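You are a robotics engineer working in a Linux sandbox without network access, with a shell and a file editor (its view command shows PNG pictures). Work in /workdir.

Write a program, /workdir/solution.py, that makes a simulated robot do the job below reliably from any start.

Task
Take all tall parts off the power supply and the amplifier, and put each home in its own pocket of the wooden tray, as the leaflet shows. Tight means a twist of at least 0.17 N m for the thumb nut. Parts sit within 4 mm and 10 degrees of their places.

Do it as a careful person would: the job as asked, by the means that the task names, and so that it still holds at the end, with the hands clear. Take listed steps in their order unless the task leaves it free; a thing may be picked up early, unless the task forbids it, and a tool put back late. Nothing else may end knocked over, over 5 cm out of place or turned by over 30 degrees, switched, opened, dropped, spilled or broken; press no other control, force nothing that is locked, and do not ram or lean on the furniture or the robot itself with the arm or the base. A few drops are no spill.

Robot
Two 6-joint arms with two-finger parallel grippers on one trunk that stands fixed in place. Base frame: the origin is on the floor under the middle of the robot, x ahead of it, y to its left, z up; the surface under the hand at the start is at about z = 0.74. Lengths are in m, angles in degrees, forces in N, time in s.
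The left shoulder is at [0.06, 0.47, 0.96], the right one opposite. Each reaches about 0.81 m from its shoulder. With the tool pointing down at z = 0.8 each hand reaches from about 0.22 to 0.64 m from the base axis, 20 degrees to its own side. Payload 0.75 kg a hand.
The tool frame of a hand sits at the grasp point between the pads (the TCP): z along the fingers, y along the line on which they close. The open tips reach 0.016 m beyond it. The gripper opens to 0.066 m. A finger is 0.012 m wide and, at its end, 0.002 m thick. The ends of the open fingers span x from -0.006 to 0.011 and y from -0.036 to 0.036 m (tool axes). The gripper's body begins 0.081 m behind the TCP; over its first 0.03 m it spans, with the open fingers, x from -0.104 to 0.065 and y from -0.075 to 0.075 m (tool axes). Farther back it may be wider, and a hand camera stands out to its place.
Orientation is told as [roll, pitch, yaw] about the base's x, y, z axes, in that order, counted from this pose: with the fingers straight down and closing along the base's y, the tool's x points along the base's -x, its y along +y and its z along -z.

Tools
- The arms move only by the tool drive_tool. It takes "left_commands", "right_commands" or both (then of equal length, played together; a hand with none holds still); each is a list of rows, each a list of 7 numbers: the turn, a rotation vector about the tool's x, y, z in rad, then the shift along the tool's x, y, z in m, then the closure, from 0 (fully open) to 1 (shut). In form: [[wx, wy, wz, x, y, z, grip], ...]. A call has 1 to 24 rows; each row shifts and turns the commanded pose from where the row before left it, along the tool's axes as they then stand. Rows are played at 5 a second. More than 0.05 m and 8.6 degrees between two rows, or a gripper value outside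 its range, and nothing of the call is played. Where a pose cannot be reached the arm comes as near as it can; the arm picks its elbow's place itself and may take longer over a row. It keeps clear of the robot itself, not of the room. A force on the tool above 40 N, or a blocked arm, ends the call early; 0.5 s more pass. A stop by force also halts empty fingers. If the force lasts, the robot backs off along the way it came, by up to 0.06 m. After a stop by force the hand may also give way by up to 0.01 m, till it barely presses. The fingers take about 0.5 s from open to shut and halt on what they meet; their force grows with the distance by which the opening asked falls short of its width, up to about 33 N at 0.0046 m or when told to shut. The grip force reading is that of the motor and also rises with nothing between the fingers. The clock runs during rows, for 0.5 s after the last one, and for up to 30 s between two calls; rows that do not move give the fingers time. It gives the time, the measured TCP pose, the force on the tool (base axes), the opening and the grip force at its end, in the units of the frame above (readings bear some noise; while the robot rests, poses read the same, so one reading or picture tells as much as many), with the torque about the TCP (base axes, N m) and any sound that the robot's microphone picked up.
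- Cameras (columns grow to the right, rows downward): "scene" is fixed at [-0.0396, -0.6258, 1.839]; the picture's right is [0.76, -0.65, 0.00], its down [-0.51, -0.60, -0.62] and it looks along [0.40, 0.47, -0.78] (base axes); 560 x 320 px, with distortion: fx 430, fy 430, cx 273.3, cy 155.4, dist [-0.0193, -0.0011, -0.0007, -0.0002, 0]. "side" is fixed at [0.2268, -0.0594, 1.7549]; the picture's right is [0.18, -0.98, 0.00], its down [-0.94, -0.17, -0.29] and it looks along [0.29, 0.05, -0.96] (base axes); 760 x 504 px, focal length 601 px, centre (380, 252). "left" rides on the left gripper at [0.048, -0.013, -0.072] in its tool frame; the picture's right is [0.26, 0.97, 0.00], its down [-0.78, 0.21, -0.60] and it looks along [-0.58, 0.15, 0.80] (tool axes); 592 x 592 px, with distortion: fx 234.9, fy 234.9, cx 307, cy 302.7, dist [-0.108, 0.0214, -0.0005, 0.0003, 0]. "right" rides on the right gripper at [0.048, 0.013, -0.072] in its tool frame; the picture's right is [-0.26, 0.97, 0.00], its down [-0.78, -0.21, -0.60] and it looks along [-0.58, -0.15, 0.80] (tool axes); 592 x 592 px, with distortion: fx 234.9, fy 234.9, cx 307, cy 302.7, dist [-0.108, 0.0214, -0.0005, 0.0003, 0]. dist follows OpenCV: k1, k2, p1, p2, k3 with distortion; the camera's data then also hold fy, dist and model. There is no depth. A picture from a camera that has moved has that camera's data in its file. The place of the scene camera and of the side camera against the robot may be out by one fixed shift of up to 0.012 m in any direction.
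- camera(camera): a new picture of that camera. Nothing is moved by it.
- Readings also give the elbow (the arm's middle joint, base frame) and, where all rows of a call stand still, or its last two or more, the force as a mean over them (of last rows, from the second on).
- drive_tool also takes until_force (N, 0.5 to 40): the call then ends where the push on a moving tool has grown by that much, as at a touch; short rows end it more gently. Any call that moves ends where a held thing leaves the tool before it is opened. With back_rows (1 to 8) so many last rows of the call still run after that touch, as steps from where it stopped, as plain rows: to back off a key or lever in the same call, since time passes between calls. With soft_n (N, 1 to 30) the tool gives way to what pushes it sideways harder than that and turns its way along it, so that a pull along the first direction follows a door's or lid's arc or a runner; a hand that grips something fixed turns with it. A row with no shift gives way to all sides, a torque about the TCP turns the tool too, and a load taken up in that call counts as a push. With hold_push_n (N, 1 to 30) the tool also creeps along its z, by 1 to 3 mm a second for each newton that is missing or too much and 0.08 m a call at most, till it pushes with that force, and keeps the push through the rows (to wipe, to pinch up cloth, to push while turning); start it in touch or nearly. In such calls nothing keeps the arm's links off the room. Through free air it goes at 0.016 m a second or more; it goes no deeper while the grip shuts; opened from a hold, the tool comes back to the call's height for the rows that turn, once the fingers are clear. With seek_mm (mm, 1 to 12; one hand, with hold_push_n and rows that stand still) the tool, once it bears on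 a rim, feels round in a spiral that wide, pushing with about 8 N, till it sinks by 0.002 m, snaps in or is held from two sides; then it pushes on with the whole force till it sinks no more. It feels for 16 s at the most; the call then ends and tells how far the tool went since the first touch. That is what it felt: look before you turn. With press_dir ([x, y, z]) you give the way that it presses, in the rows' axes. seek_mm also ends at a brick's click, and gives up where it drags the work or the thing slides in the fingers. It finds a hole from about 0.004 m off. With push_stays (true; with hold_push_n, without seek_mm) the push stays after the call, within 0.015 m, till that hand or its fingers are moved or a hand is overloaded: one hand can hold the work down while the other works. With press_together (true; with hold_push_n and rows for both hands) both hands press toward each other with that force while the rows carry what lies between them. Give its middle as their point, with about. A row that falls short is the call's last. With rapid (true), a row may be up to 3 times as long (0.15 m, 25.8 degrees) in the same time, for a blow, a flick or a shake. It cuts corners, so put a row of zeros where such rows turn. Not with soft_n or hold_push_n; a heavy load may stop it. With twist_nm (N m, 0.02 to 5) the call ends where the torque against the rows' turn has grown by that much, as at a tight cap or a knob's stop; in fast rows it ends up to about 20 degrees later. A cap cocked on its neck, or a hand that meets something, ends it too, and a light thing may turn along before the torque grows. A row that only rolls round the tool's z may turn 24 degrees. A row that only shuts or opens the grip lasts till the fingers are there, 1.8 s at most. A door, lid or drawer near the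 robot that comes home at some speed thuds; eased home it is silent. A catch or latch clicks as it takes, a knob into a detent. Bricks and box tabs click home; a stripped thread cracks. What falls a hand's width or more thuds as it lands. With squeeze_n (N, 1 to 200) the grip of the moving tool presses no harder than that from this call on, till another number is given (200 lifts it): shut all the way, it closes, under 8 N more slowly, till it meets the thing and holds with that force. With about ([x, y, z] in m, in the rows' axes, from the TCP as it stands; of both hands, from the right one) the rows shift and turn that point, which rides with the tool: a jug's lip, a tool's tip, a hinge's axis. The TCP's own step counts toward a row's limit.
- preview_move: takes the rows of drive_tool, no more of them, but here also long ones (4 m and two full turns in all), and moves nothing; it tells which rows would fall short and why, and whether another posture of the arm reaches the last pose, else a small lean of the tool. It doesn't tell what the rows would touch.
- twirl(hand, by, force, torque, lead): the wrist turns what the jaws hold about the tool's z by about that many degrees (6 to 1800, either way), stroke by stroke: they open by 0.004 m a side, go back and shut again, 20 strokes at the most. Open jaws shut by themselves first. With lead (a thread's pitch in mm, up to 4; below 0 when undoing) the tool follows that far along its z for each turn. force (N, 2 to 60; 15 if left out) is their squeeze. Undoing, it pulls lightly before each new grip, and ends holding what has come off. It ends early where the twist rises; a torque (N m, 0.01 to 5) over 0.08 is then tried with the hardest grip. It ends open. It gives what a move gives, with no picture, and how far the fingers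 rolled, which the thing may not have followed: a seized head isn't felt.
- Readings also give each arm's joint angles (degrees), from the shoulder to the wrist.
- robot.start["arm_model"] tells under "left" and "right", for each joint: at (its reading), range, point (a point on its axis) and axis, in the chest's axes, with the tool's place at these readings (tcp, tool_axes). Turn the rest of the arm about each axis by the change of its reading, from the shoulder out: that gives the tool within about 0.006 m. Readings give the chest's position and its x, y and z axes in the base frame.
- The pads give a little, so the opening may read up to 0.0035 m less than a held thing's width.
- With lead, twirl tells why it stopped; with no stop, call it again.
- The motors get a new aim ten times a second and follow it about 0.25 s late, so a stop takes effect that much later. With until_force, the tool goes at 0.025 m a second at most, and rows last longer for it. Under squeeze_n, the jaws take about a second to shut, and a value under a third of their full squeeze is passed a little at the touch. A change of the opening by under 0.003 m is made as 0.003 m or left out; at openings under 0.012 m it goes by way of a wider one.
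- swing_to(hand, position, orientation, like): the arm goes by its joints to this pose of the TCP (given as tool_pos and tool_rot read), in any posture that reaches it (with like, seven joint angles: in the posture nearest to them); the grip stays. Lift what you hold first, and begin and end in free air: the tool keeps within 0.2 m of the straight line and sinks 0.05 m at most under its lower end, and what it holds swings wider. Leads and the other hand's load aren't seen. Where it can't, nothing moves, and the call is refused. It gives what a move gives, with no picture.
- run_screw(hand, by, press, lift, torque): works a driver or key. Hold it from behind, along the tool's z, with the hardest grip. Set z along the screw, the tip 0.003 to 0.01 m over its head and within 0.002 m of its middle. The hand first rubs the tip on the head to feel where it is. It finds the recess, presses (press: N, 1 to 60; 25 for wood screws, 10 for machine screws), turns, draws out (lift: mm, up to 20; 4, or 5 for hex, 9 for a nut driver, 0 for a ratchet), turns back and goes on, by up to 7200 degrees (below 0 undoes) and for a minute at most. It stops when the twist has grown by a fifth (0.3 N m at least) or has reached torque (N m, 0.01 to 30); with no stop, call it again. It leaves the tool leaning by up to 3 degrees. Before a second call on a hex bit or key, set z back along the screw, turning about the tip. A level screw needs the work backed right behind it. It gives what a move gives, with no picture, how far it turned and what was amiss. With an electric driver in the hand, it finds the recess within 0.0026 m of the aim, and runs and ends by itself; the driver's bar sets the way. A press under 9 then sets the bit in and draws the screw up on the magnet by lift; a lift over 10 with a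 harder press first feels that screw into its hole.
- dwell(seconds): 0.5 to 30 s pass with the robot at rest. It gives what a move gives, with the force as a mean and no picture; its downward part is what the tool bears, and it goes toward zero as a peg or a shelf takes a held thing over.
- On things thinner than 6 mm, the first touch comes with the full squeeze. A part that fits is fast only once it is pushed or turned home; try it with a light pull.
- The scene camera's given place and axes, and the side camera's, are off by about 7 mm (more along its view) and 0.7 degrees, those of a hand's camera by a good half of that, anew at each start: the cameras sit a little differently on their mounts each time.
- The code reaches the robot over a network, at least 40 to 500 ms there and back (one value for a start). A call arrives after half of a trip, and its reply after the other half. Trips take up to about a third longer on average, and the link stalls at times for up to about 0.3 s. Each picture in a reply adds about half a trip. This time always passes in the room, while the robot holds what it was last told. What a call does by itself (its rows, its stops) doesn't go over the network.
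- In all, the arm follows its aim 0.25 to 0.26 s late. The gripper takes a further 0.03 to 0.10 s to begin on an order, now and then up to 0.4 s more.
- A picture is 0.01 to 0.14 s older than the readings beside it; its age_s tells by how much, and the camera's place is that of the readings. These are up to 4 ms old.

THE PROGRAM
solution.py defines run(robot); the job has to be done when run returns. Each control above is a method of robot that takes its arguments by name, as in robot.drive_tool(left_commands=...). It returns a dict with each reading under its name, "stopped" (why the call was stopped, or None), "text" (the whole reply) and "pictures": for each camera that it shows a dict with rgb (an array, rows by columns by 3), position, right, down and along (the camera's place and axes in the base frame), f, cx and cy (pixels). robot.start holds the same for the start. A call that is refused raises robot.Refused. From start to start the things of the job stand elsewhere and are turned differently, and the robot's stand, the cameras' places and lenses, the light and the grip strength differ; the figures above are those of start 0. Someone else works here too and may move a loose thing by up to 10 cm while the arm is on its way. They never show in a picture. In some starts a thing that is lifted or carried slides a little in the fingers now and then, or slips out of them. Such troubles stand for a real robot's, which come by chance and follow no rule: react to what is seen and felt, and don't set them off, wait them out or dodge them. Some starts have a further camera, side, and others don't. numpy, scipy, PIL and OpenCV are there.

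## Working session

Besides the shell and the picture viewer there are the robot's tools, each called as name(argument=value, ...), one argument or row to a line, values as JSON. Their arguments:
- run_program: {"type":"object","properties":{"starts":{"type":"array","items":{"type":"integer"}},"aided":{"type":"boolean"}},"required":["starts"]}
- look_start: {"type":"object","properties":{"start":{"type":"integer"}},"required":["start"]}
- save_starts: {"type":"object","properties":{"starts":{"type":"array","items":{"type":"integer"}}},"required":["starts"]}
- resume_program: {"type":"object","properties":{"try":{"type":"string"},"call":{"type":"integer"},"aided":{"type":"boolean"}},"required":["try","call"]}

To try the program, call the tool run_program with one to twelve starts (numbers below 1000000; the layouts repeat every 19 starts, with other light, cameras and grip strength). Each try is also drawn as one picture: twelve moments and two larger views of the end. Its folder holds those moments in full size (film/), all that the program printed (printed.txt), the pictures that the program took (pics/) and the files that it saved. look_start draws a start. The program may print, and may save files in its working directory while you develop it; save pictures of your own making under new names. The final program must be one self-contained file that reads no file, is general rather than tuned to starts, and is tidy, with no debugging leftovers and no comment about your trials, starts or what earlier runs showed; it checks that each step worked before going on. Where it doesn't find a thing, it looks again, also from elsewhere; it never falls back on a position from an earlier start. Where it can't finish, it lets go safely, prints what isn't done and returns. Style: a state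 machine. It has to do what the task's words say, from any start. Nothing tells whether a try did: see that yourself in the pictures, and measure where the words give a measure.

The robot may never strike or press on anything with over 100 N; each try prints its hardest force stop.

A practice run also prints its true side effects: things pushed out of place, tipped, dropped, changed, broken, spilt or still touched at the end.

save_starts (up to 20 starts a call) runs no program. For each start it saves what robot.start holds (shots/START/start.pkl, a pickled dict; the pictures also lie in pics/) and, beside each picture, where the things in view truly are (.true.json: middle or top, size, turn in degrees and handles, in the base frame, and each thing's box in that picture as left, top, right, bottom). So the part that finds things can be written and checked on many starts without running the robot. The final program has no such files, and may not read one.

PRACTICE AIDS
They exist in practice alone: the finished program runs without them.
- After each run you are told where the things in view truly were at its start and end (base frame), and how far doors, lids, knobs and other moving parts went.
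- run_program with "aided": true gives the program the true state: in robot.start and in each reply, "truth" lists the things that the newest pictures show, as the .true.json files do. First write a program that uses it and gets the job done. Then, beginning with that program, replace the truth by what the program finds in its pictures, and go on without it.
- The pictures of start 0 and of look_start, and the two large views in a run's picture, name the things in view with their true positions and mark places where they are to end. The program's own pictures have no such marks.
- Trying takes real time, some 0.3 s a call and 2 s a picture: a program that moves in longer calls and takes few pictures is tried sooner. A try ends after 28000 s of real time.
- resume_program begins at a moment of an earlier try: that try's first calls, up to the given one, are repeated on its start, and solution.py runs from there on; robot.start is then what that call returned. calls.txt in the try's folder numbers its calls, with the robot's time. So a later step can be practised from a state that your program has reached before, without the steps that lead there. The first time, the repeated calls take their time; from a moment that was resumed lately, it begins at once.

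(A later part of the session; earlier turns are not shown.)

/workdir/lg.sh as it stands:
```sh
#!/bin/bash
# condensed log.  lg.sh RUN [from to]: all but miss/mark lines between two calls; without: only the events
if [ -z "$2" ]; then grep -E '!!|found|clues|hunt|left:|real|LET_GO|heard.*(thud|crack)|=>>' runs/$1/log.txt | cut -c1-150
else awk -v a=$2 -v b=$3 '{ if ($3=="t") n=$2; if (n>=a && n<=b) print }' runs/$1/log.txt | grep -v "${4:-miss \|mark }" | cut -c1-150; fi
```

run_program(
  starts=[119,123,127,130,135,139],
  aided=true,
)

```text
start 119: the program ran to its end; ended at 2758 s after 1209 calls; force stops 0; side effects: none; picture: runs/021_start119/film.png
truly, at the start (base frame, m): pocket tray middle [0.484, -0.018, 0.746], turned 94.0 degrees; main transformer middle [0.51, 0.383, 0.764], turned -90.0 degrees; little choke middle [0.578, 0.3, 0.76], turned -90.0 degrees; little choke middle [0.442, 0.3, 0.76], turned -90.0 degrees; wide ring coil middle [0.51, 0.3, 0.755], turned -90.0 degrees; narrow ring coil middle [0.442, -0.291, 0.753], turned -90.0 degrees; narrow ring coil middle [0.442, -0.399, 0.753], turned -90.0 degrees; long cooling block middle [0.566, -0.291, 0.764], turned -90.0 degrees; long cooling block middle [0.566, -0.399, 0.764], turned -90.0 degrees; short cooling block middle [0.465, -0.345, 0.759], turned -90.0 degrees; fat capacitor middle [0.58, -0.345, 0.765], turned -90.0 degrees; fat capacitor middle [0.526, -0.345, 0.765], turned -90.0 degrees; slim capacitor middle [0.499, -0.291, 0.759], turned -90.0 degrees; slim capacitor middle [0.499, -0.399, 0.759], turned -90.0 degrees; shield cover middle [0.633, 0.405, 0.766], turned -99.0 degrees; steel brace middle [0.51, 0.383, 0.793], turned -90.0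 degrees
truly, at the end (base frame, m): pocket tray middle [0.485, -0.018, 0.746], turned 94.0 degrees; main transformer middle [0.462, -0.204, 0.763], turned 93.0 degrees; little choke middle [0.458, -0.152, 0.759], turned 93.0 degrees; little choke middle [0.455, -0.103, 0.759], turned 93.0 degrees; wide ring coil middle [0.525, -0.201, 0.755], turned -145.0 degrees; narrow ring coil middle [0.518, -0.101, 0.753], turned -71.0 degrees; narrow ring coil middle [0.521, -0.147, 0.753], turned -72.0 degrees; long cooling block middle [0.471, 0.062, 0.763], turned 94.0 degrees; long cooling block middle [0.469, 0.1, 0.763], turned 94.0 degrees; short cooling block middle [0.514, 0.143, 0.758], turned 94.0 degrees; fat capacitor middle [0.472, 0.139, 0.764], turned -101.0 degrees; fat capacitor middle [0.432, 0.136, 0.764], turned 69.0 degrees; slim capacitor middle [0.486, 0.179, 0.758], turned -101.0 degrees; slim capacitor middle [0.442, 0.177, 0.758], turned -117.0 degrees; shield cover middle [0.443, -0.042, 0.767], turned -86.0 degrees; steel brace middle [0.537, 0.222, 0.749], turned 87.0 degrees
carry: the brace left the left hand
carry: the cover left the left hand
carry: the wide coil left the left hand
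carry: the short block left the right hand
carry: the long block left the right hand
carry: the long block left the right hand
carry: the fat capacitor left the right hand
carry: the fat capacitor left the right hand
Not in the tray: brace

start 123: the program ran to its end; ended at 2600 s after 1116 calls; force stops 0; side effects: none; picture: runs/021_start123/film.png
truly, at the start (base frame, m): pocket tray middle [0.502, -0.038, 0.746], turned 82.0 degrees; main transformer middle [0.51, 0.333, 0.764], turned -90.0 degrees; little choke middle [0.578, 0.25, 0.76], turned -90.0 degrees; little choke middle [0.442, 0.25, 0.76], turned -90.0 degrees; wide ring coil middle [0.51, 0.25, 0.755], turned -90.0 degrees; narrow ring coil middle [0.442, -0.341, 0.753], turned -90.0 degrees; narrow ring coil middle [0.442, -0.449, 0.753], turned -90.0 degrees; long cooling block middle [0.566, -0.341, 0.764], turned -90.0 degrees; long cooling block middle [0.566, -0.449, 0.764], turned -90.0 degrees; short cooling block middle [0.465, -0.395, 0.759], turned -90.0 degrees; fat capacitor middle [0.58, -0.395, 0.765], turned -90.0 degrees; fat capacitor middle [0.526, -0.395, 0.765], turned -90.0 degrees; slim capacitor middle [0.499, -0.341, 0.759], turned -90.0 degrees; slim capacitor middle [0.499, -0.449, 0.759], turned -90.0 degrees; shield cover middle [0.477, 0.458, 0.761], turned 109.0 degrees; steel brace middle [0.51, 0.333, 0.793], turned -90.0 degrees
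truly, at the end (base frame, m): pocket tray middle [0.502, -0.037, 0.746], turned 82.0 degrees; main transformer middle [0.442, -0.216, 0.763], turned 82.0 degrees; little choke middle [0.449, -0.163, 0.759], turned 82.0 degrees; little choke middle [0.454, -0.115, 0.759], turned 82.0 degrees; wide ring coil middle [0.503, -0.225, 0.755], turned -159.0 degrees; narrow ring coil middle [0.515, -0.124, 0.753], turned -24.0 degrees; narrow ring coil middle [0.509, -0.172, 0.753], turned -53.0 degrees; long cooling block middle [0.505, 0.043, 0.763], turned 82.0 degrees; long cooling block middle [0.511, 0.08, 0.763], turned 82.0 degrees; short cooling block middle [0.565, 0.113, 0.758], turned 82.0 degrees; fat capacitor middle [0.479, 0.125, 0.764], turned -24.0 degrees; fat capacitor middle [0.52, 0.12, 0.764], turned -46.0 degrees; slim capacitor middle [0.498, 0.162, 0.758], turned -23.0 degrees; slim capacitor middle [0.542, 0.156, 0.758], turned -8.0 degrees; shield cover middle [0.457, -0.052, 0.767], turned 82.0 degrees; steel brace middle [0.499, 0.002, 0.75], turned 82.0 degrees
search: the cover wasn't found
pull: stopped in row 5 (right hand): the held thing left the tool; the commanded pose is now the measured one
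carry: the long block left the right hand
carry: the long block left the right hand
carry: the fat capacitor left the right hand
All parts are in their pockets.

start 127: the program ran to its end; ended at 2898 s after 1246 calls; force stops 0; side effects: none; picture: runs/021_start127/film.png
truly, at the start (base frame, m): pocket tray middle [0.516, -0.011, 0.746], turned -92.0 degrees; main transformer middle [0.51, 0.383, 0.764], turned -90.0 degrees; little choke middle [0.578, 0.3, 0.76], turned -90.0 degrees; little choke middle [0.442, 0.3, 0.76], turned -90.0 degrees; wide ring coil middle [0.51, 0.3, 0.755], turned -90.0 degrees; narrow ring coil middle [0.442, -0.291, 0.753], turned -90.0 degrees; narrow ring coil middle [0.442, -0.399, 0.753], turned -90.0 degrees; long cooling block middle [0.566, -0.291, 0.764], turned -90.0 degrees; long cooling block middle [0.566, -0.399, 0.764], turned -90.0 degrees; short cooling block middle [0.465, -0.345, 0.759], turned -90.0 degrees; fat capacitor middle [0.58, -0.345, 0.765], turned -90.0 degrees; fat capacitor middle [0.526, -0.345, 0.765], turned -90.0 degrees; slim capacitor middle [0.499, -0.291, 0.759], turned -90.0 degrees; slim capacitor middle [0.499, -0.399, 0.759], turned -90.0 degrees; shield cover middle [0.38, 0.259, 0.761], turned 178.0 degrees; steel brace middle [0.51, 0.383, 0.793], turned -90.0 degrees
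truly, at the end (base frame, m): pocket tray middle [0.517, -0.011, 0.746], turned -92.0 degrees; main transformer middle [0.559, 0.175, 0.763], turned -92.0 degrees; little choke middle [0.559, 0.12, 0.759], turned -92.0 degrees; little choke middle [0.556, 0.073, 0.759], turned -92.0 degrees; wide ring coil middle [0.499, 0.175, 0.755], turned -65.0 degrees; narrow ring coil middle [0.496, 0.073, 0.753], turned -47.0 degrees; narrow ring coil middle [0.494, 0.123, 0.753], turned -19.0 degrees; long cooling block middle [0.522, -0.089, 0.763], turned -92.0 degrees; long cooling block middle [0.522, -0.128, 0.763], turned -92.0 degrees; short cooling block middle [0.474, -0.166, 0.758], turned 88.0 degrees; fat capacitor middle [0.555, -0.17, 0.764], turned -80.0 degrees; fat capacitor middle [0.515, -0.167, 0.764], turned -77.0 degrees; slim capacitor middle [0.498, -0.205, 0.758], turned -76.0 degrees; slim capacitor middle [0.541, -0.207, 0.758], turned 35.0 degrees; shield cover middle [0.561, 0.007, 0.767], turned 88.0 degrees; steel brace middle [0.524, -0.05, 0.75], turned 88.0 degrees
carry: the nut left the left hand
carry: the narrow coil left the right hand
carry: the wide coil left the left hand
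carry: the choke left the left hand
carry: the short block left the right hand
carry: the slim capacitor left the right hand
carry: the long block left the right hand
carry: the long block left the right hand
carry: the fat capacitor left the right hand
All parts are in their pockets.

start 130: the program ran to its end; ended at 2363 s after 982 calls; force stops 0; side effects: none; picture: runs/021_start130/film.png
truly, at the start (base frame, m): pocket tray middle [0.489, 0.006, 0.746], turned -84.0 degrees; main transformer middle [0.51, 0.383, 0.764], turned -90.0 degrees; little choke middle [0.578, 0.3, 0.76], turned -90.0 degrees; little choke middle [0.442, 0.3, 0.76], turned -90.0 degrees; wide ring coil middle [0.51, 0.3, 0.755], turned -90.0 degrees; narrow ring coil middle [0.442, -0.291, 0.753], turned -90.0 degrees; narrow ring coil middle [0.442, -0.399, 0.753], turned -90.0 degrees; long cooling block middle [0.566, -0.291, 0.764], turned -90.0 degrees; long cooling block middle [0.566, -0.399, 0.764], turned -90.0 degrees; short cooling block middle [0.465, -0.345, 0.759], turned -90.0 degrees; fat capacitor middle [0.58, -0.345, 0.765], turned -90.0 degrees; fat capacitor middle [0.526, -0.345, 0.765], turned -90.0 degrees; slim capacitor middle [0.499, -0.291, 0.759], turned -90.0 degrees; slim capacitor middle [0.499, -0.399, 0.759], turned -90.0 degrees; shield cover middle [0.38, 0.349, 0.766], turned 23.0 degrees; steel brace middle [0.51, 0.383, 0.793], turned -90.0 degrees
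truly, at the end (base frame, m): pocket tray middle [0.49, 0.007, 0.746], turned -84.0 degrees; main transformer middle [0.507, 0.196, 0.763], turned -84.0 degrees; little choke middle [0.515, 0.14, 0.759], turned -85.0 degrees; little choke middle [0.519, 0.095, 0.759], turned -85.0 degrees; wide ring coil middle [0.448, 0.189, 0.755], turned -113.0 degrees; narrow ring coil middle [0.455, 0.087, 0.753], turned 36.0 degrees; narrow ring coil middle [0.451, 0.134, 0.753], turned -39.0 degrees; long cooling block middle [0.507, -0.071, 0.763], turned -85.0 degrees; long cooling block middle [0.51, -0.111, 0.763], turned -84.0 degrees; short cooling block middle [0.466, -0.154, 0.758], turned -84.0 degrees; fat capacitor middle [0.551, -0.147, 0.764], turned -144.0 degrees; fat capacitor middle [0.507, -0.151, 0.764], turned -70.0 degrees; slim capacitor middle [0.539, -0.186, 0.758], turned -69.0 degrees; slim capacitor middle [0.495, -0.19, 0.758], turned -70.0 degrees; shield cover middle [0.532, 0.03, 0.767], turned 96.0 degrees; steel brace middle [0.503, -0.031, 0.75], turned 95.0 degrees
unscrew: stopped in row 5 (left hand): the held thing left the tool; the commanded pose is now the measured one
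unscrew: stopped in row 5 (left hand): the held thing left the tool; the commanded pose is now the measured one
carry: the cover left the left hand
carry: the choke left the left hand
carry: the short block left the right hand
carry: the slim capacitor left the right hand
carry: the long block left the right hand
carry: the fat capacitor left the right hand
carry: the fat capacitor left the right hand
All parts are in their pockets.

start 135: the program ran to its end; ended at 2564 s after 1173 calls; force stops 0; side effects: none; picture: runs/021_start135/film.png
truly, at the start (base frame, m): pocket tray middle [0.482, -0.041, 0.746], turned -87.0 degrees; main transformer middle [0.51, 0.333, 0.764], turned -90.0 degrees; little choke middle [0.578, 0.25, 0.76], turned -90.0 degrees; little choke middle [0.442, 0.25, 0.76], turned -90.0 degrees; wide ring coil middle [0.51, 0.25, 0.755], turned -90.0 degrees; narrow ring coil middle [0.442, -0.341, 0.753], turned -90.0 degrees; narrow ring coil middle [0.442, -0.449, 0.753], turned -90.0 degrees; long cooling block middle [0.566, -0.341, 0.764], turned -90.0 degrees; long cooling block middle [0.566, -0.449, 0.764], turned -90.0 degrees; short cooling block middle [0.465, -0.395, 0.759], turned -90.0 degrees; fat capacitor middle [0.58, -0.395, 0.765], turned -90.0 degrees; fat capacitor middle [0.526, -0.395, 0.765], turned -90.0 degrees; slim capacitor middle [0.499, -0.341, 0.759], turned -90.0 degrees; slim capacitor middle [0.499, -0.449, 0.759], turned -90.0 degrees; shield cover middle [0.748, 0.243, 0.761], turned -34.0 degrees; steel brace middle [0.51, 0.333, 0.793], turned -90.0 degrees
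truly, at the end (base frame, m): pocket tray middle [0.483, -0.04, 0.746], turned -86.0 degrees; main transformer middle [0.506, 0.148, 0.763], turned -87.0 degrees; little choke middle [0.512, 0.095, 0.759], turned -86.0 degrees; little choke middle [0.513, 0.045, 0.759], turned -86.0 degrees; wide ring coil middle [0.447, 0.143, 0.755], turned -103.0 degrees; narrow ring coil middle [0.453, 0.044, 0.753], turned -98.0 degrees; narrow ring coil middle [0.449, 0.092, 0.753], turned 63.0 degrees; long cooling block middle [0.497, -0.118, 0.763], turned -86.0 degrees; long cooling block middle [0.498, -0.158, 0.763], turned -86.0 degrees; short cooling block middle [0.454, -0.201, 0.758], turned 94.0 degrees; fat capacitor middle [0.495, -0.197, 0.764], turned -71.0 degrees; fat capacitor middle [0.537, -0.193, 0.764], turned 178.0 degrees; slim capacitor middle [0.481, -0.235, 0.758], turned -76.0 degrees; slim capacitor middle [0.524, -0.234, 0.758], turned -56.0 degrees; shield cover middle [0.526, -0.016, 0.767], turned -87.0 degrees; steel brace middle [0.494, -0.077, 0.75], turned 94.0 degrees
carry: the nut left the left hand
carry: the nut left the left hand
carry: the cover left the left hand
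carry: the wide coil left the left hand
carry: the choke left the left hand
carry: the short block left the right hand
carry: the fat capacitor left the right hand
All parts are in their pockets.

start 139: the program ran to its end; ended at 2907 s after 1243 calls; force stops 0; side effects: none; picture: runs/021_start139/film.png
truly, at the start (base frame, m): pocket tray middle [0.551, 0.021, 0.746], turned -89.0 degrees; main transformer middle [0.51, 0.383, 0.764], turned -90.0 degrees; little choke middle [0.578, 0.3, 0.76], turned -90.0 degrees; little choke middle [0.442, 0.3, 0.76], turned -90.0 degrees; wide ring coil middle [0.51, 0.3, 0.755], turned -90.0 degrees; narrow ring coil middle [0.442, -0.291, 0.753], turned -90.0 degrees; narrow ring coil middle [0.442, -0.399, 0.753], turned -90.0 degrees; long cooling block middle [0.566, -0.291, 0.764], turned -90.0 degrees; long cooling block middle [0.566, -0.399, 0.764], turned -90.0 degrees; short cooling block middle [0.465, -0.345, 0.759], turned -90.0 degrees; fat capacitor middle [0.58, -0.345, 0.765], turned -90.0 degrees; fat capacitor middle [0.526, -0.345, 0.765], turned -90.0 degrees; slim capacitor middle [0.499, -0.291, 0.759], turned -90.0 degrees; slim capacitor middle [0.499, -0.399, 0.759], turned -90.0 degrees; shield cover middle [0.492, 0.465, 0.761], turned 28.0 degrees; steel brace middle [0.51, 0.383, 0.793], turned -90.0 degrees
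truly, at the end (base frame, m): pocket tray middle [0.553, 0.02, 0.746], turned -89.0 degrees; main transformer middle [0.587, 0.208, 0.763], turned -89.0 degrees; little choke middle [0.589, 0.152, 0.759], turned -89.0 degrees; little choke middle [0.587, 0.105, 0.759], turned -89.0 degrees; wide ring coil middle [0.525, 0.205, 0.755], turned -103.0 degrees; narrow ring coil middle [0.526, 0.104, 0.753], turned -52.0 degrees; narrow ring coil middle [0.525, 0.152, 0.753], turned -16.0 degrees; long cooling block middle [0.562, -0.058, 0.763], turned -89.0 degrees; long cooling block middle [0.563, -0.097, 0.763], turned -89.0 degrees; short cooling block middle [0.515, -0.137, 0.758], turned -90.0 degrees; fat capacitor middle [0.598, -0.137, 0.764], turned -74.0 degrees; fat capacitor middle [0.558, -0.136, 0.764], turned -60.0 degrees; slim capacitor middle [0.539, -0.177, 0.758], turned -74.0 degrees; slim capacitor middle [0.585, -0.177, 0.758], turned -49.0 degrees; shield cover middle [0.598, 0.039, 0.767], turned -89.0 degrees; steel brace middle [0.561, -0.02, 0.75], turned 91.0 degrees
carry: the brace left the left hand
set_down: stopped in row 5 (right hand): the held thing left the tool; the commanded pose is now the measured one
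carry: the cover left the left hand
carry: the choke left the left hand
carry: stopped in row 6 (left hand): the held thing left the tool; the commanded pose is now the measured one
carry: the transformer left the left hand
carry: the long block left the right hand
carry: the fat capacitor left the right hand
All parts are in their pockets.
```

```bash
cd /workdir; for s in 119 123; do echo == $s; ./lg.sh 021_start$s | grep -v clues; done
```

```text
== 119
    hunt cover [55, 57, 59] 22s M 0.98 (0.51 803, fav 0.05) [0.634, 0.407, 0.766] tilt 11 yaw 82 TRUE d [1, 2, 0] tilt 12 yaw -99.0
  found cover [0.634, 0.407, 0.766] tilt 11 yaw 82 TRUE d [1, 2, 0] tilt 12 yaw -99.0
  =>> 0s nut held left lean 0 cost 3.7  [0.424, 0.052, 0.761] tilt 0 yaw 30
  =>> 0s nut held left lean 0 cost 3.8  [0.424, 0.051, 0.761] tilt 0 yaw 15
  !! DROP brace 303
  !! carry brace 305 the brace left the left hand
    hunt brace [313, 315, 318] 50s M 1.14 (0.54 592, fav 0.25) [0.539, 0.222, 0.75] tilt 90 yaw 23 TRUE d [2, 0, 1] tilt 90 yaw 87.0
  found brace [0.539, 0.222, 0.75] tilt 90 yaw 23 TRUE d [2, 0, 1] tilt 90 yaw 87.0
  !! DROP cover 330
  !! carry cover 332 the cover left the left hand
    hunt cover [340, 342, 344] 27s M 1.19 (0.52 888, fav 0.25) [0.645, 0.295, 0.766] tilt 11 yaw 106 TRUE d [1, 1, 0] tilt 11 yaw -75.0
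  found cover [0.645, 0.295, 0.766] tilt 11 yaw 106 TRUE d [1, 1, 0] tilt 11 yaw -75.0
  !! DROP wide coil 429
  !! carry wide coil 431 the wide coil left the left hand
    hunt wide coil [439, 441, 444] 7s M 1.04 (0.47 258, fav 0.00) [0.511, 0.289, 0.756] tilt 1 yaw 0 TRUE d [1, 0, 1] tilt 0 yaw -91.0
  found wide coil [0.511, 0.289, 0.756] tilt 1 yaw 0 TRUE d [1, 0, 1] tilt 0 yaw -91.0
  !! doubted at release wide coil 488
    hunt wide coil [494, 496, 499] 8s M 1.13 (0.40 258, fav 0.25) [0.529, -0.2, 0.756] tilt 2 yaw 94 TRUE d [5, 1, 1] tilt 0 yaw -145.0
  found wide coil [0.529, -0.2, 0.756] tilt 2 yaw 94 TRUE d [5, 1, 1] tilt 0 yaw -145.0
  =>> 0s transformer held right lean 19 cost 0.4  home
  !! DROP short block 651
  !! carry short block 653 the short block left the right hand
    hunt short block [661, 663, 666] 10s M 1.14 (0.53 276, fav 0.25) [0.375, 0.009, 0.752] tilt 1 yaw 0 TRUE d [3, 0, 0] tilt 0 yaw 0.0
  found short block [0.375, 0.009, 0.752] tilt 1 yaw 0 TRUE d [3, 0, 0] tilt 0 yaw 0.0
  !! missed short block 687
  =>> 0s slim capacitor held left lean 10 cost 0.1  home
  !! DROP long block 802
  !! carry long block 804 the long block left the right hand
    hunt long block [812, 814, 817] 30s M 0.97 (0.43 515, fav 0.25) [0.464, -0.102, 0.79] tilt 1 yaw 157 TRUE d [9, 11, 1] tilt 0 yaw -24.0
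  found long block [0.464, -0.102, 0.79] tilt 1 yaw 157 TRUE d [9, 11, 1] tilt 0 yaw -24.0
  =>> 0s long block held left lean 10 cost 0.2  home
  !! DROP long block 879
  !! carry long block 881 the long block left the right hand
    hunt long block [889, 891, 894] 20s M 1.05 (0.63 546, fav 0.00) [0.571, -0.29, 0.765] tilt 0 yaw 91 TRUE d [5, 1, 0] tilt 0 yaw -90.0
  found long block [0.571, -0.29, 0.765] tilt 0 yaw 91 TRUE d [5, 1, 0] tilt 0 yaw -90.0
  =>> 0s long block held right lean 0 cost 4.3  [0.378, -0.03, 0.757] tilt 0 yaw 180
  =>> 0s long block held left lean 10 cost 0.1  home
  !! DROP fat capacitor 956
  !! carry fat capacitor 958 the fat capacitor left the right hand
    hunt fat capacitor [966, 968, 970] 9s M 0.99 (0.48 198, fav 0.25) [0.478, 0.004, 0.762] tilt 96 yaw -72 TRUE d [3, 1, -1] tilt 91 yaw 10.0
  found fat capacitor [0.478, 0.004, 0.762] tilt 96 yaw -72 TRUE d [3, 1, -1] tilt 91 yaw 10.0
  !! missed fat capacitor 994
  !! missed fat capacitor 1000
  !! missed fat capacitor 1006
  !! DROP fat capacitor 1028
  !! carry fat capacitor 1030 the fat capacitor left the right hand
    hunt fat capacitor [1038, 1040, 1042] 9s M 1.23 (0.59 357, fav 0.25) [0.555, -0.147, 0.77] tilt 1 yaw -0 TRUE d [4, 1, 0] tilt 0 yaw -76.0
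  found fat capacitor [0.555, -0.147, 0.77] tilt 1 yaw -0 TRUE d [4, 1, 0] tilt 0 yaw -76.0
  left: [('brace', 'lost')]
    hunt brace [1128, 1130, 1133] 43s M 1.16 (0.60 592, fav 0.15) [0.539, 0.222, 0.749] tilt 90 yaw 86 TRUE d [2, 0, 0] tilt 90 yaw 87.0
  found brace [0.539, 0.222, 0.749] tilt 90 yaw 86 TRUE d [2, 0, 0] tilt 90 yaw 87.0
  left: [('brace', 'lost')]
    hunt brace [1171, 1173, 1176] 43s M 1.00 (0.57 592, fav 0.05) [0.539, 0.222, 0.75] tilt 90 yaw 4 TRUE d [2, 0, 1] tilt 90 yaw 87.0
  found brace [0.539, 0.222, 0.75] tilt 90 yaw 4 TRUE d [2, 0, 1] tilt 90 yaw 87.0
  left: [('brace', 'loose')]
real 2259 cpu 374 sim 2758
== 123
    hunt cover [55, 57, 60] 17s M 0.53 (0.15 600, fav 0.25) [0.49, 0.445, 0.766] tilt 174 yaw -4 TRUE d [-57, 10, 5] tilt 0 yaw 113.0
    hunt cover [] 0s None
    hunt cover [62, 64, 67] 23s M 0.40 (0.18 472, fav 0.08) [0.455, 0.403, 0.764] tilt 174 yaw -90 TRUE d [-92, -32, 3] tilt 0 yaw 113.0
    hunt cover [69, 71, 74] 21s M 0.08 (0.12 535, fav -0.15) [0.528, 0.489, 0.764] tilt 177 yaw -66 TRUE d [-19, 54, 3] tilt 0 yaw 113.0
    hunt cover [76, 78, 81] 31s M 0.19 (0.24 449, fav -0.25) [0.52, 0.322, 0.811] tilt 105 yaw 41 TRUE d [-27, -113, 50] tilt 0 yaw 113.0
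    hunt cover [83, 85, 88] 46s M 0.40 (0.36 433, fav -0.25) [0.576, 0.3, 0.787] tilt 140 yaw -80 TRUE d [29, -135, 26] tilt 0 yaw 113.0
    hunt cover [90, 92, 95] 43s M 0.66 (0.50 481, fav -0.25) [0.548, 0.434, 0.761] tilt 179 yaw -67 TRUE d [1, -1, 0] tilt 0 yaw 113.0
    hunt cover [97, 99, 102] 47s M 0.23 (0.26 455, fav -0.25) [0.495, 0.324, 0.816] tilt 124 yaw 100 TRUE d [-52, -111, 55] tilt 0 yaw 113.0
    hunt cover [104, 106, 109] 45s M 0.15 (0.22 741, fav -0.25) [0.45, 0.267, 0.791] tilt 7 yaw 96 TRUE d [-97, -168, 30] tilt 0 yaw 113.0
    hunt cover [111, 113, 116] 46s M 0.11 (0.20 435, fav -0.25) [0.515, 0.168, 0.776] tilt 87 yaw -115 TRUE d [-32, -267, 15] tilt 0 yaw 113.0
    hunt cover [118, 120, 123] 47s M 0.22 (0.26 466, fav -0.25) [0.568, 0.298, 0.816] tilt 126 yaw 74 TRUE d [21, -137, 55] tilt 0 yaw 113.0
  found cover False
  !! search cover 123 the cover wasn't found
  =>> 1s nut held left lean 0 cost 3.6  [0.39, 0.029, 0.749] tilt 0 yaw 30
  =>> 1s nut held left lean 0 cost 4.1  [0.39, 0.056, 0.749] tilt 0 yaw 30
  !! pull narrow coil 399 stopped in row 5 (right hand): the held thing left the tool; the commanded pose is now the measured one
    hunt narrow coil [408, 410, 413] 6s M 1.11 (0.50 183, fav 0.00) [0.444, -0.45, 0.755] tilt 1 yaw 0 TRUE d [2, -1, 0] tilt 0 yaw -90.0
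  found narrow coil [0.444, -0.45, 0.755] tilt 1 yaw 0 TRUE d [2, -1, 0] tilt 0 yaw -90.0
  =>> 0s wide coil held right lean 10 cost 1.9  home
  !! DROP long block 801
  !! carry long block 803 the long block left the right hand
    hunt long block [811, 813, 816] 19s M 1.06 (0.63 482, fav 0.00) [0.565, -0.45, 0.765] tilt 0 yaw 90 TRUE d [2, -1, 0] tilt 0 yaw -90.0
  found long block [0.565, -0.45, 0.765] tilt 0 yaw 90 TRUE d [2, -1, 0] tilt 0 yaw -90.0
  =>> 0s long block held left lean 10 cost 0.1  home
  !! DROP long block 875
  !! carry long block 878 the long block left the right hand
    hunt long block [886, 888, 891] 23s M 1.31 (0.64 647, fav 0.25) [0.51, 0.03, 0.77] tilt 0 yaw 77 TRUE d [1, -1, 1] tilt 0 yaw 77.0
  found long block [0.51, 0.03, 0.77] tilt 0 yaw 77 TRUE d [1, -1, 1] tilt 0 yaw 77.0
  !! DROP fat capacitor 928
  !! carry fat capacitor 930 the fat capacitor left the right hand
    hunt fat capacitor [938, 940, 942] 9s M 1.34 (0.65 345, fav 0.25) [0.447, -0.033, 0.764] tilt 1 yaw -0 TRUE d [1, 0, 0] tilt 0 yaw -52.0
  found fat capacitor [0.447, -0.033, 0.764] tilt 1 yaw -0 TRUE d [1, 0, 0] tilt 0 yaw -52.0
  left: [('cover', 'lost')]
    hunt cover [1051, 1053, 1056] 19s M 1.41 (0.64 794, fav 0.25) [0.548, 0.434, 0.761] tilt 0 yaw 113 TRUE d [1, -1, 0] tilt 0 yaw 113.0
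  found cover [0.548, 0.434, 0.761] tilt 0 yaw 113 TRUE d [1, -1, 0] tilt 0 yaw 113.0
  left: []
real 2239 cpu 503 sim 2600
```

```bash
cd /workdir; ls; wc -l src/*; cat build.py; cat ed.py; cat lg.sh
```

```text
__pycache__
armfit.py
ba_arm.py
ba_board.py
ba_finger.py
ba_tray.py
board.pkl
build.py
cal0.pkl
cal0.py
cal1.pkl
cases
close.pkl
dev.py
e.py
ed.py
fit0.pkl
fit0.py
fitshape.py
fric.py
geo.py
lag.pkl
lg.sh
lib.py
lib020.py
lib021.py
mk_views.py
pics
plot.py
runs
rv.py
shots
show.py
solution.py
src
src_012
src_016
src_020
src_021
start0
t.py
t2.py
t_cal.py
t_clue.py
t_cred.py
t_drift.py
t_edge.py
t_exact.py
t_find.py
t_fr.py
t_lag.py
t_long.py
t_mc.py
t_nov.py
t_nut.py
t_nut2.py
t_paint.py
t_plan.py
t_refit.py
t_replay.py
t_round.py
t_round2.py
t_rp.py
t_sd.py
t_shape.py
t_shape2.py
t_stuck.py
t_sup.py
t_tau.py
t_tau2.py
t_tint.py
t_v.py
t_win.py
tau.pkl
trace.py
tray.pkl
v
views.pkl
x1.py
x2.py
x3.py
x4.py
x5.py
x6.py
xcover.py
xdev.py
xdrop.py
xlib.py
   214 src/a_geometry.py
   453 src/b_models.py
   434 src/c_vision.py
   164 src/d_arm.py
   184 src/e_bench.py
   229 src/f_plan.py
   348 src/g_work.py
   346 src/h_states.py
  2372 total
import glob,sys
def text(): return ''.join(open(f).read() for f in sorted(glob.glob('/workdir/src/*.py')))
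if __name__=='__main__':
    s=text(); open('/workdir/lib.py','w').write(s)
    a=sys.argv[1:]
    if a:
        if a[0]!='final':
            s+='\n\n'+open('/workdir/xdev.py').read()
            if a[0]!='dev': s=s.replace('RESUME=None','RESUME=(%r,%s)'%(a[0],a[1]))
            for f in a:
                if f.endswith('.py'): s+='\n\n'+open(f).read()
        open('/workdir/solution.py','w').write(s)
"""tiny edit helper: edit(path); sub(a,b); cut(a,b,new); files are written at once"""
S={}
def edit(path): S['p']='/workdir/src/'+path+'.py' if '.' not in path else path; S['s']=open(S['p']).read()
def _w(): open(S['p'],'w').write(S['s'])
def sub(a,b,n=1):
    if S['s'].count(a)!=n: print('!! FAILED',S['p'],S['s'].count(a),repr(a[:70])); return
    S['s']=S['s'].replace(a,b); _w()
def cut(a,b,new):
    s=S['s']
    if a not in s or (b and b not in s[s.index(a):]): print('!! FAILED',S['p'],repr(a[:50]),repr(b)); return
    i=s.index(a); j=s.index(b,i) if b else len(s)
    S['s']=s[:i]+new+s[j:]; _w()
#!/bin/bash
# condensed log.  lg.sh RUN [from to]: all but miss/mark lines between two calls; without: only the events
if [ -z "$2" ]; then grep -E '!!|found|clues|hunt|left:|real|LET_GO|heard.*(thud|crack)|=>>' runs/$1/log.txt | cut -c1-150
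else awk -v a=$2 -v b=$3 '{ if ($3=="t") n=$2; if (n>=a && n<=b) print }' runs/$1/log.txt | grep -v "${4:-miss \|mark }" | cut -c1-150; fi
```

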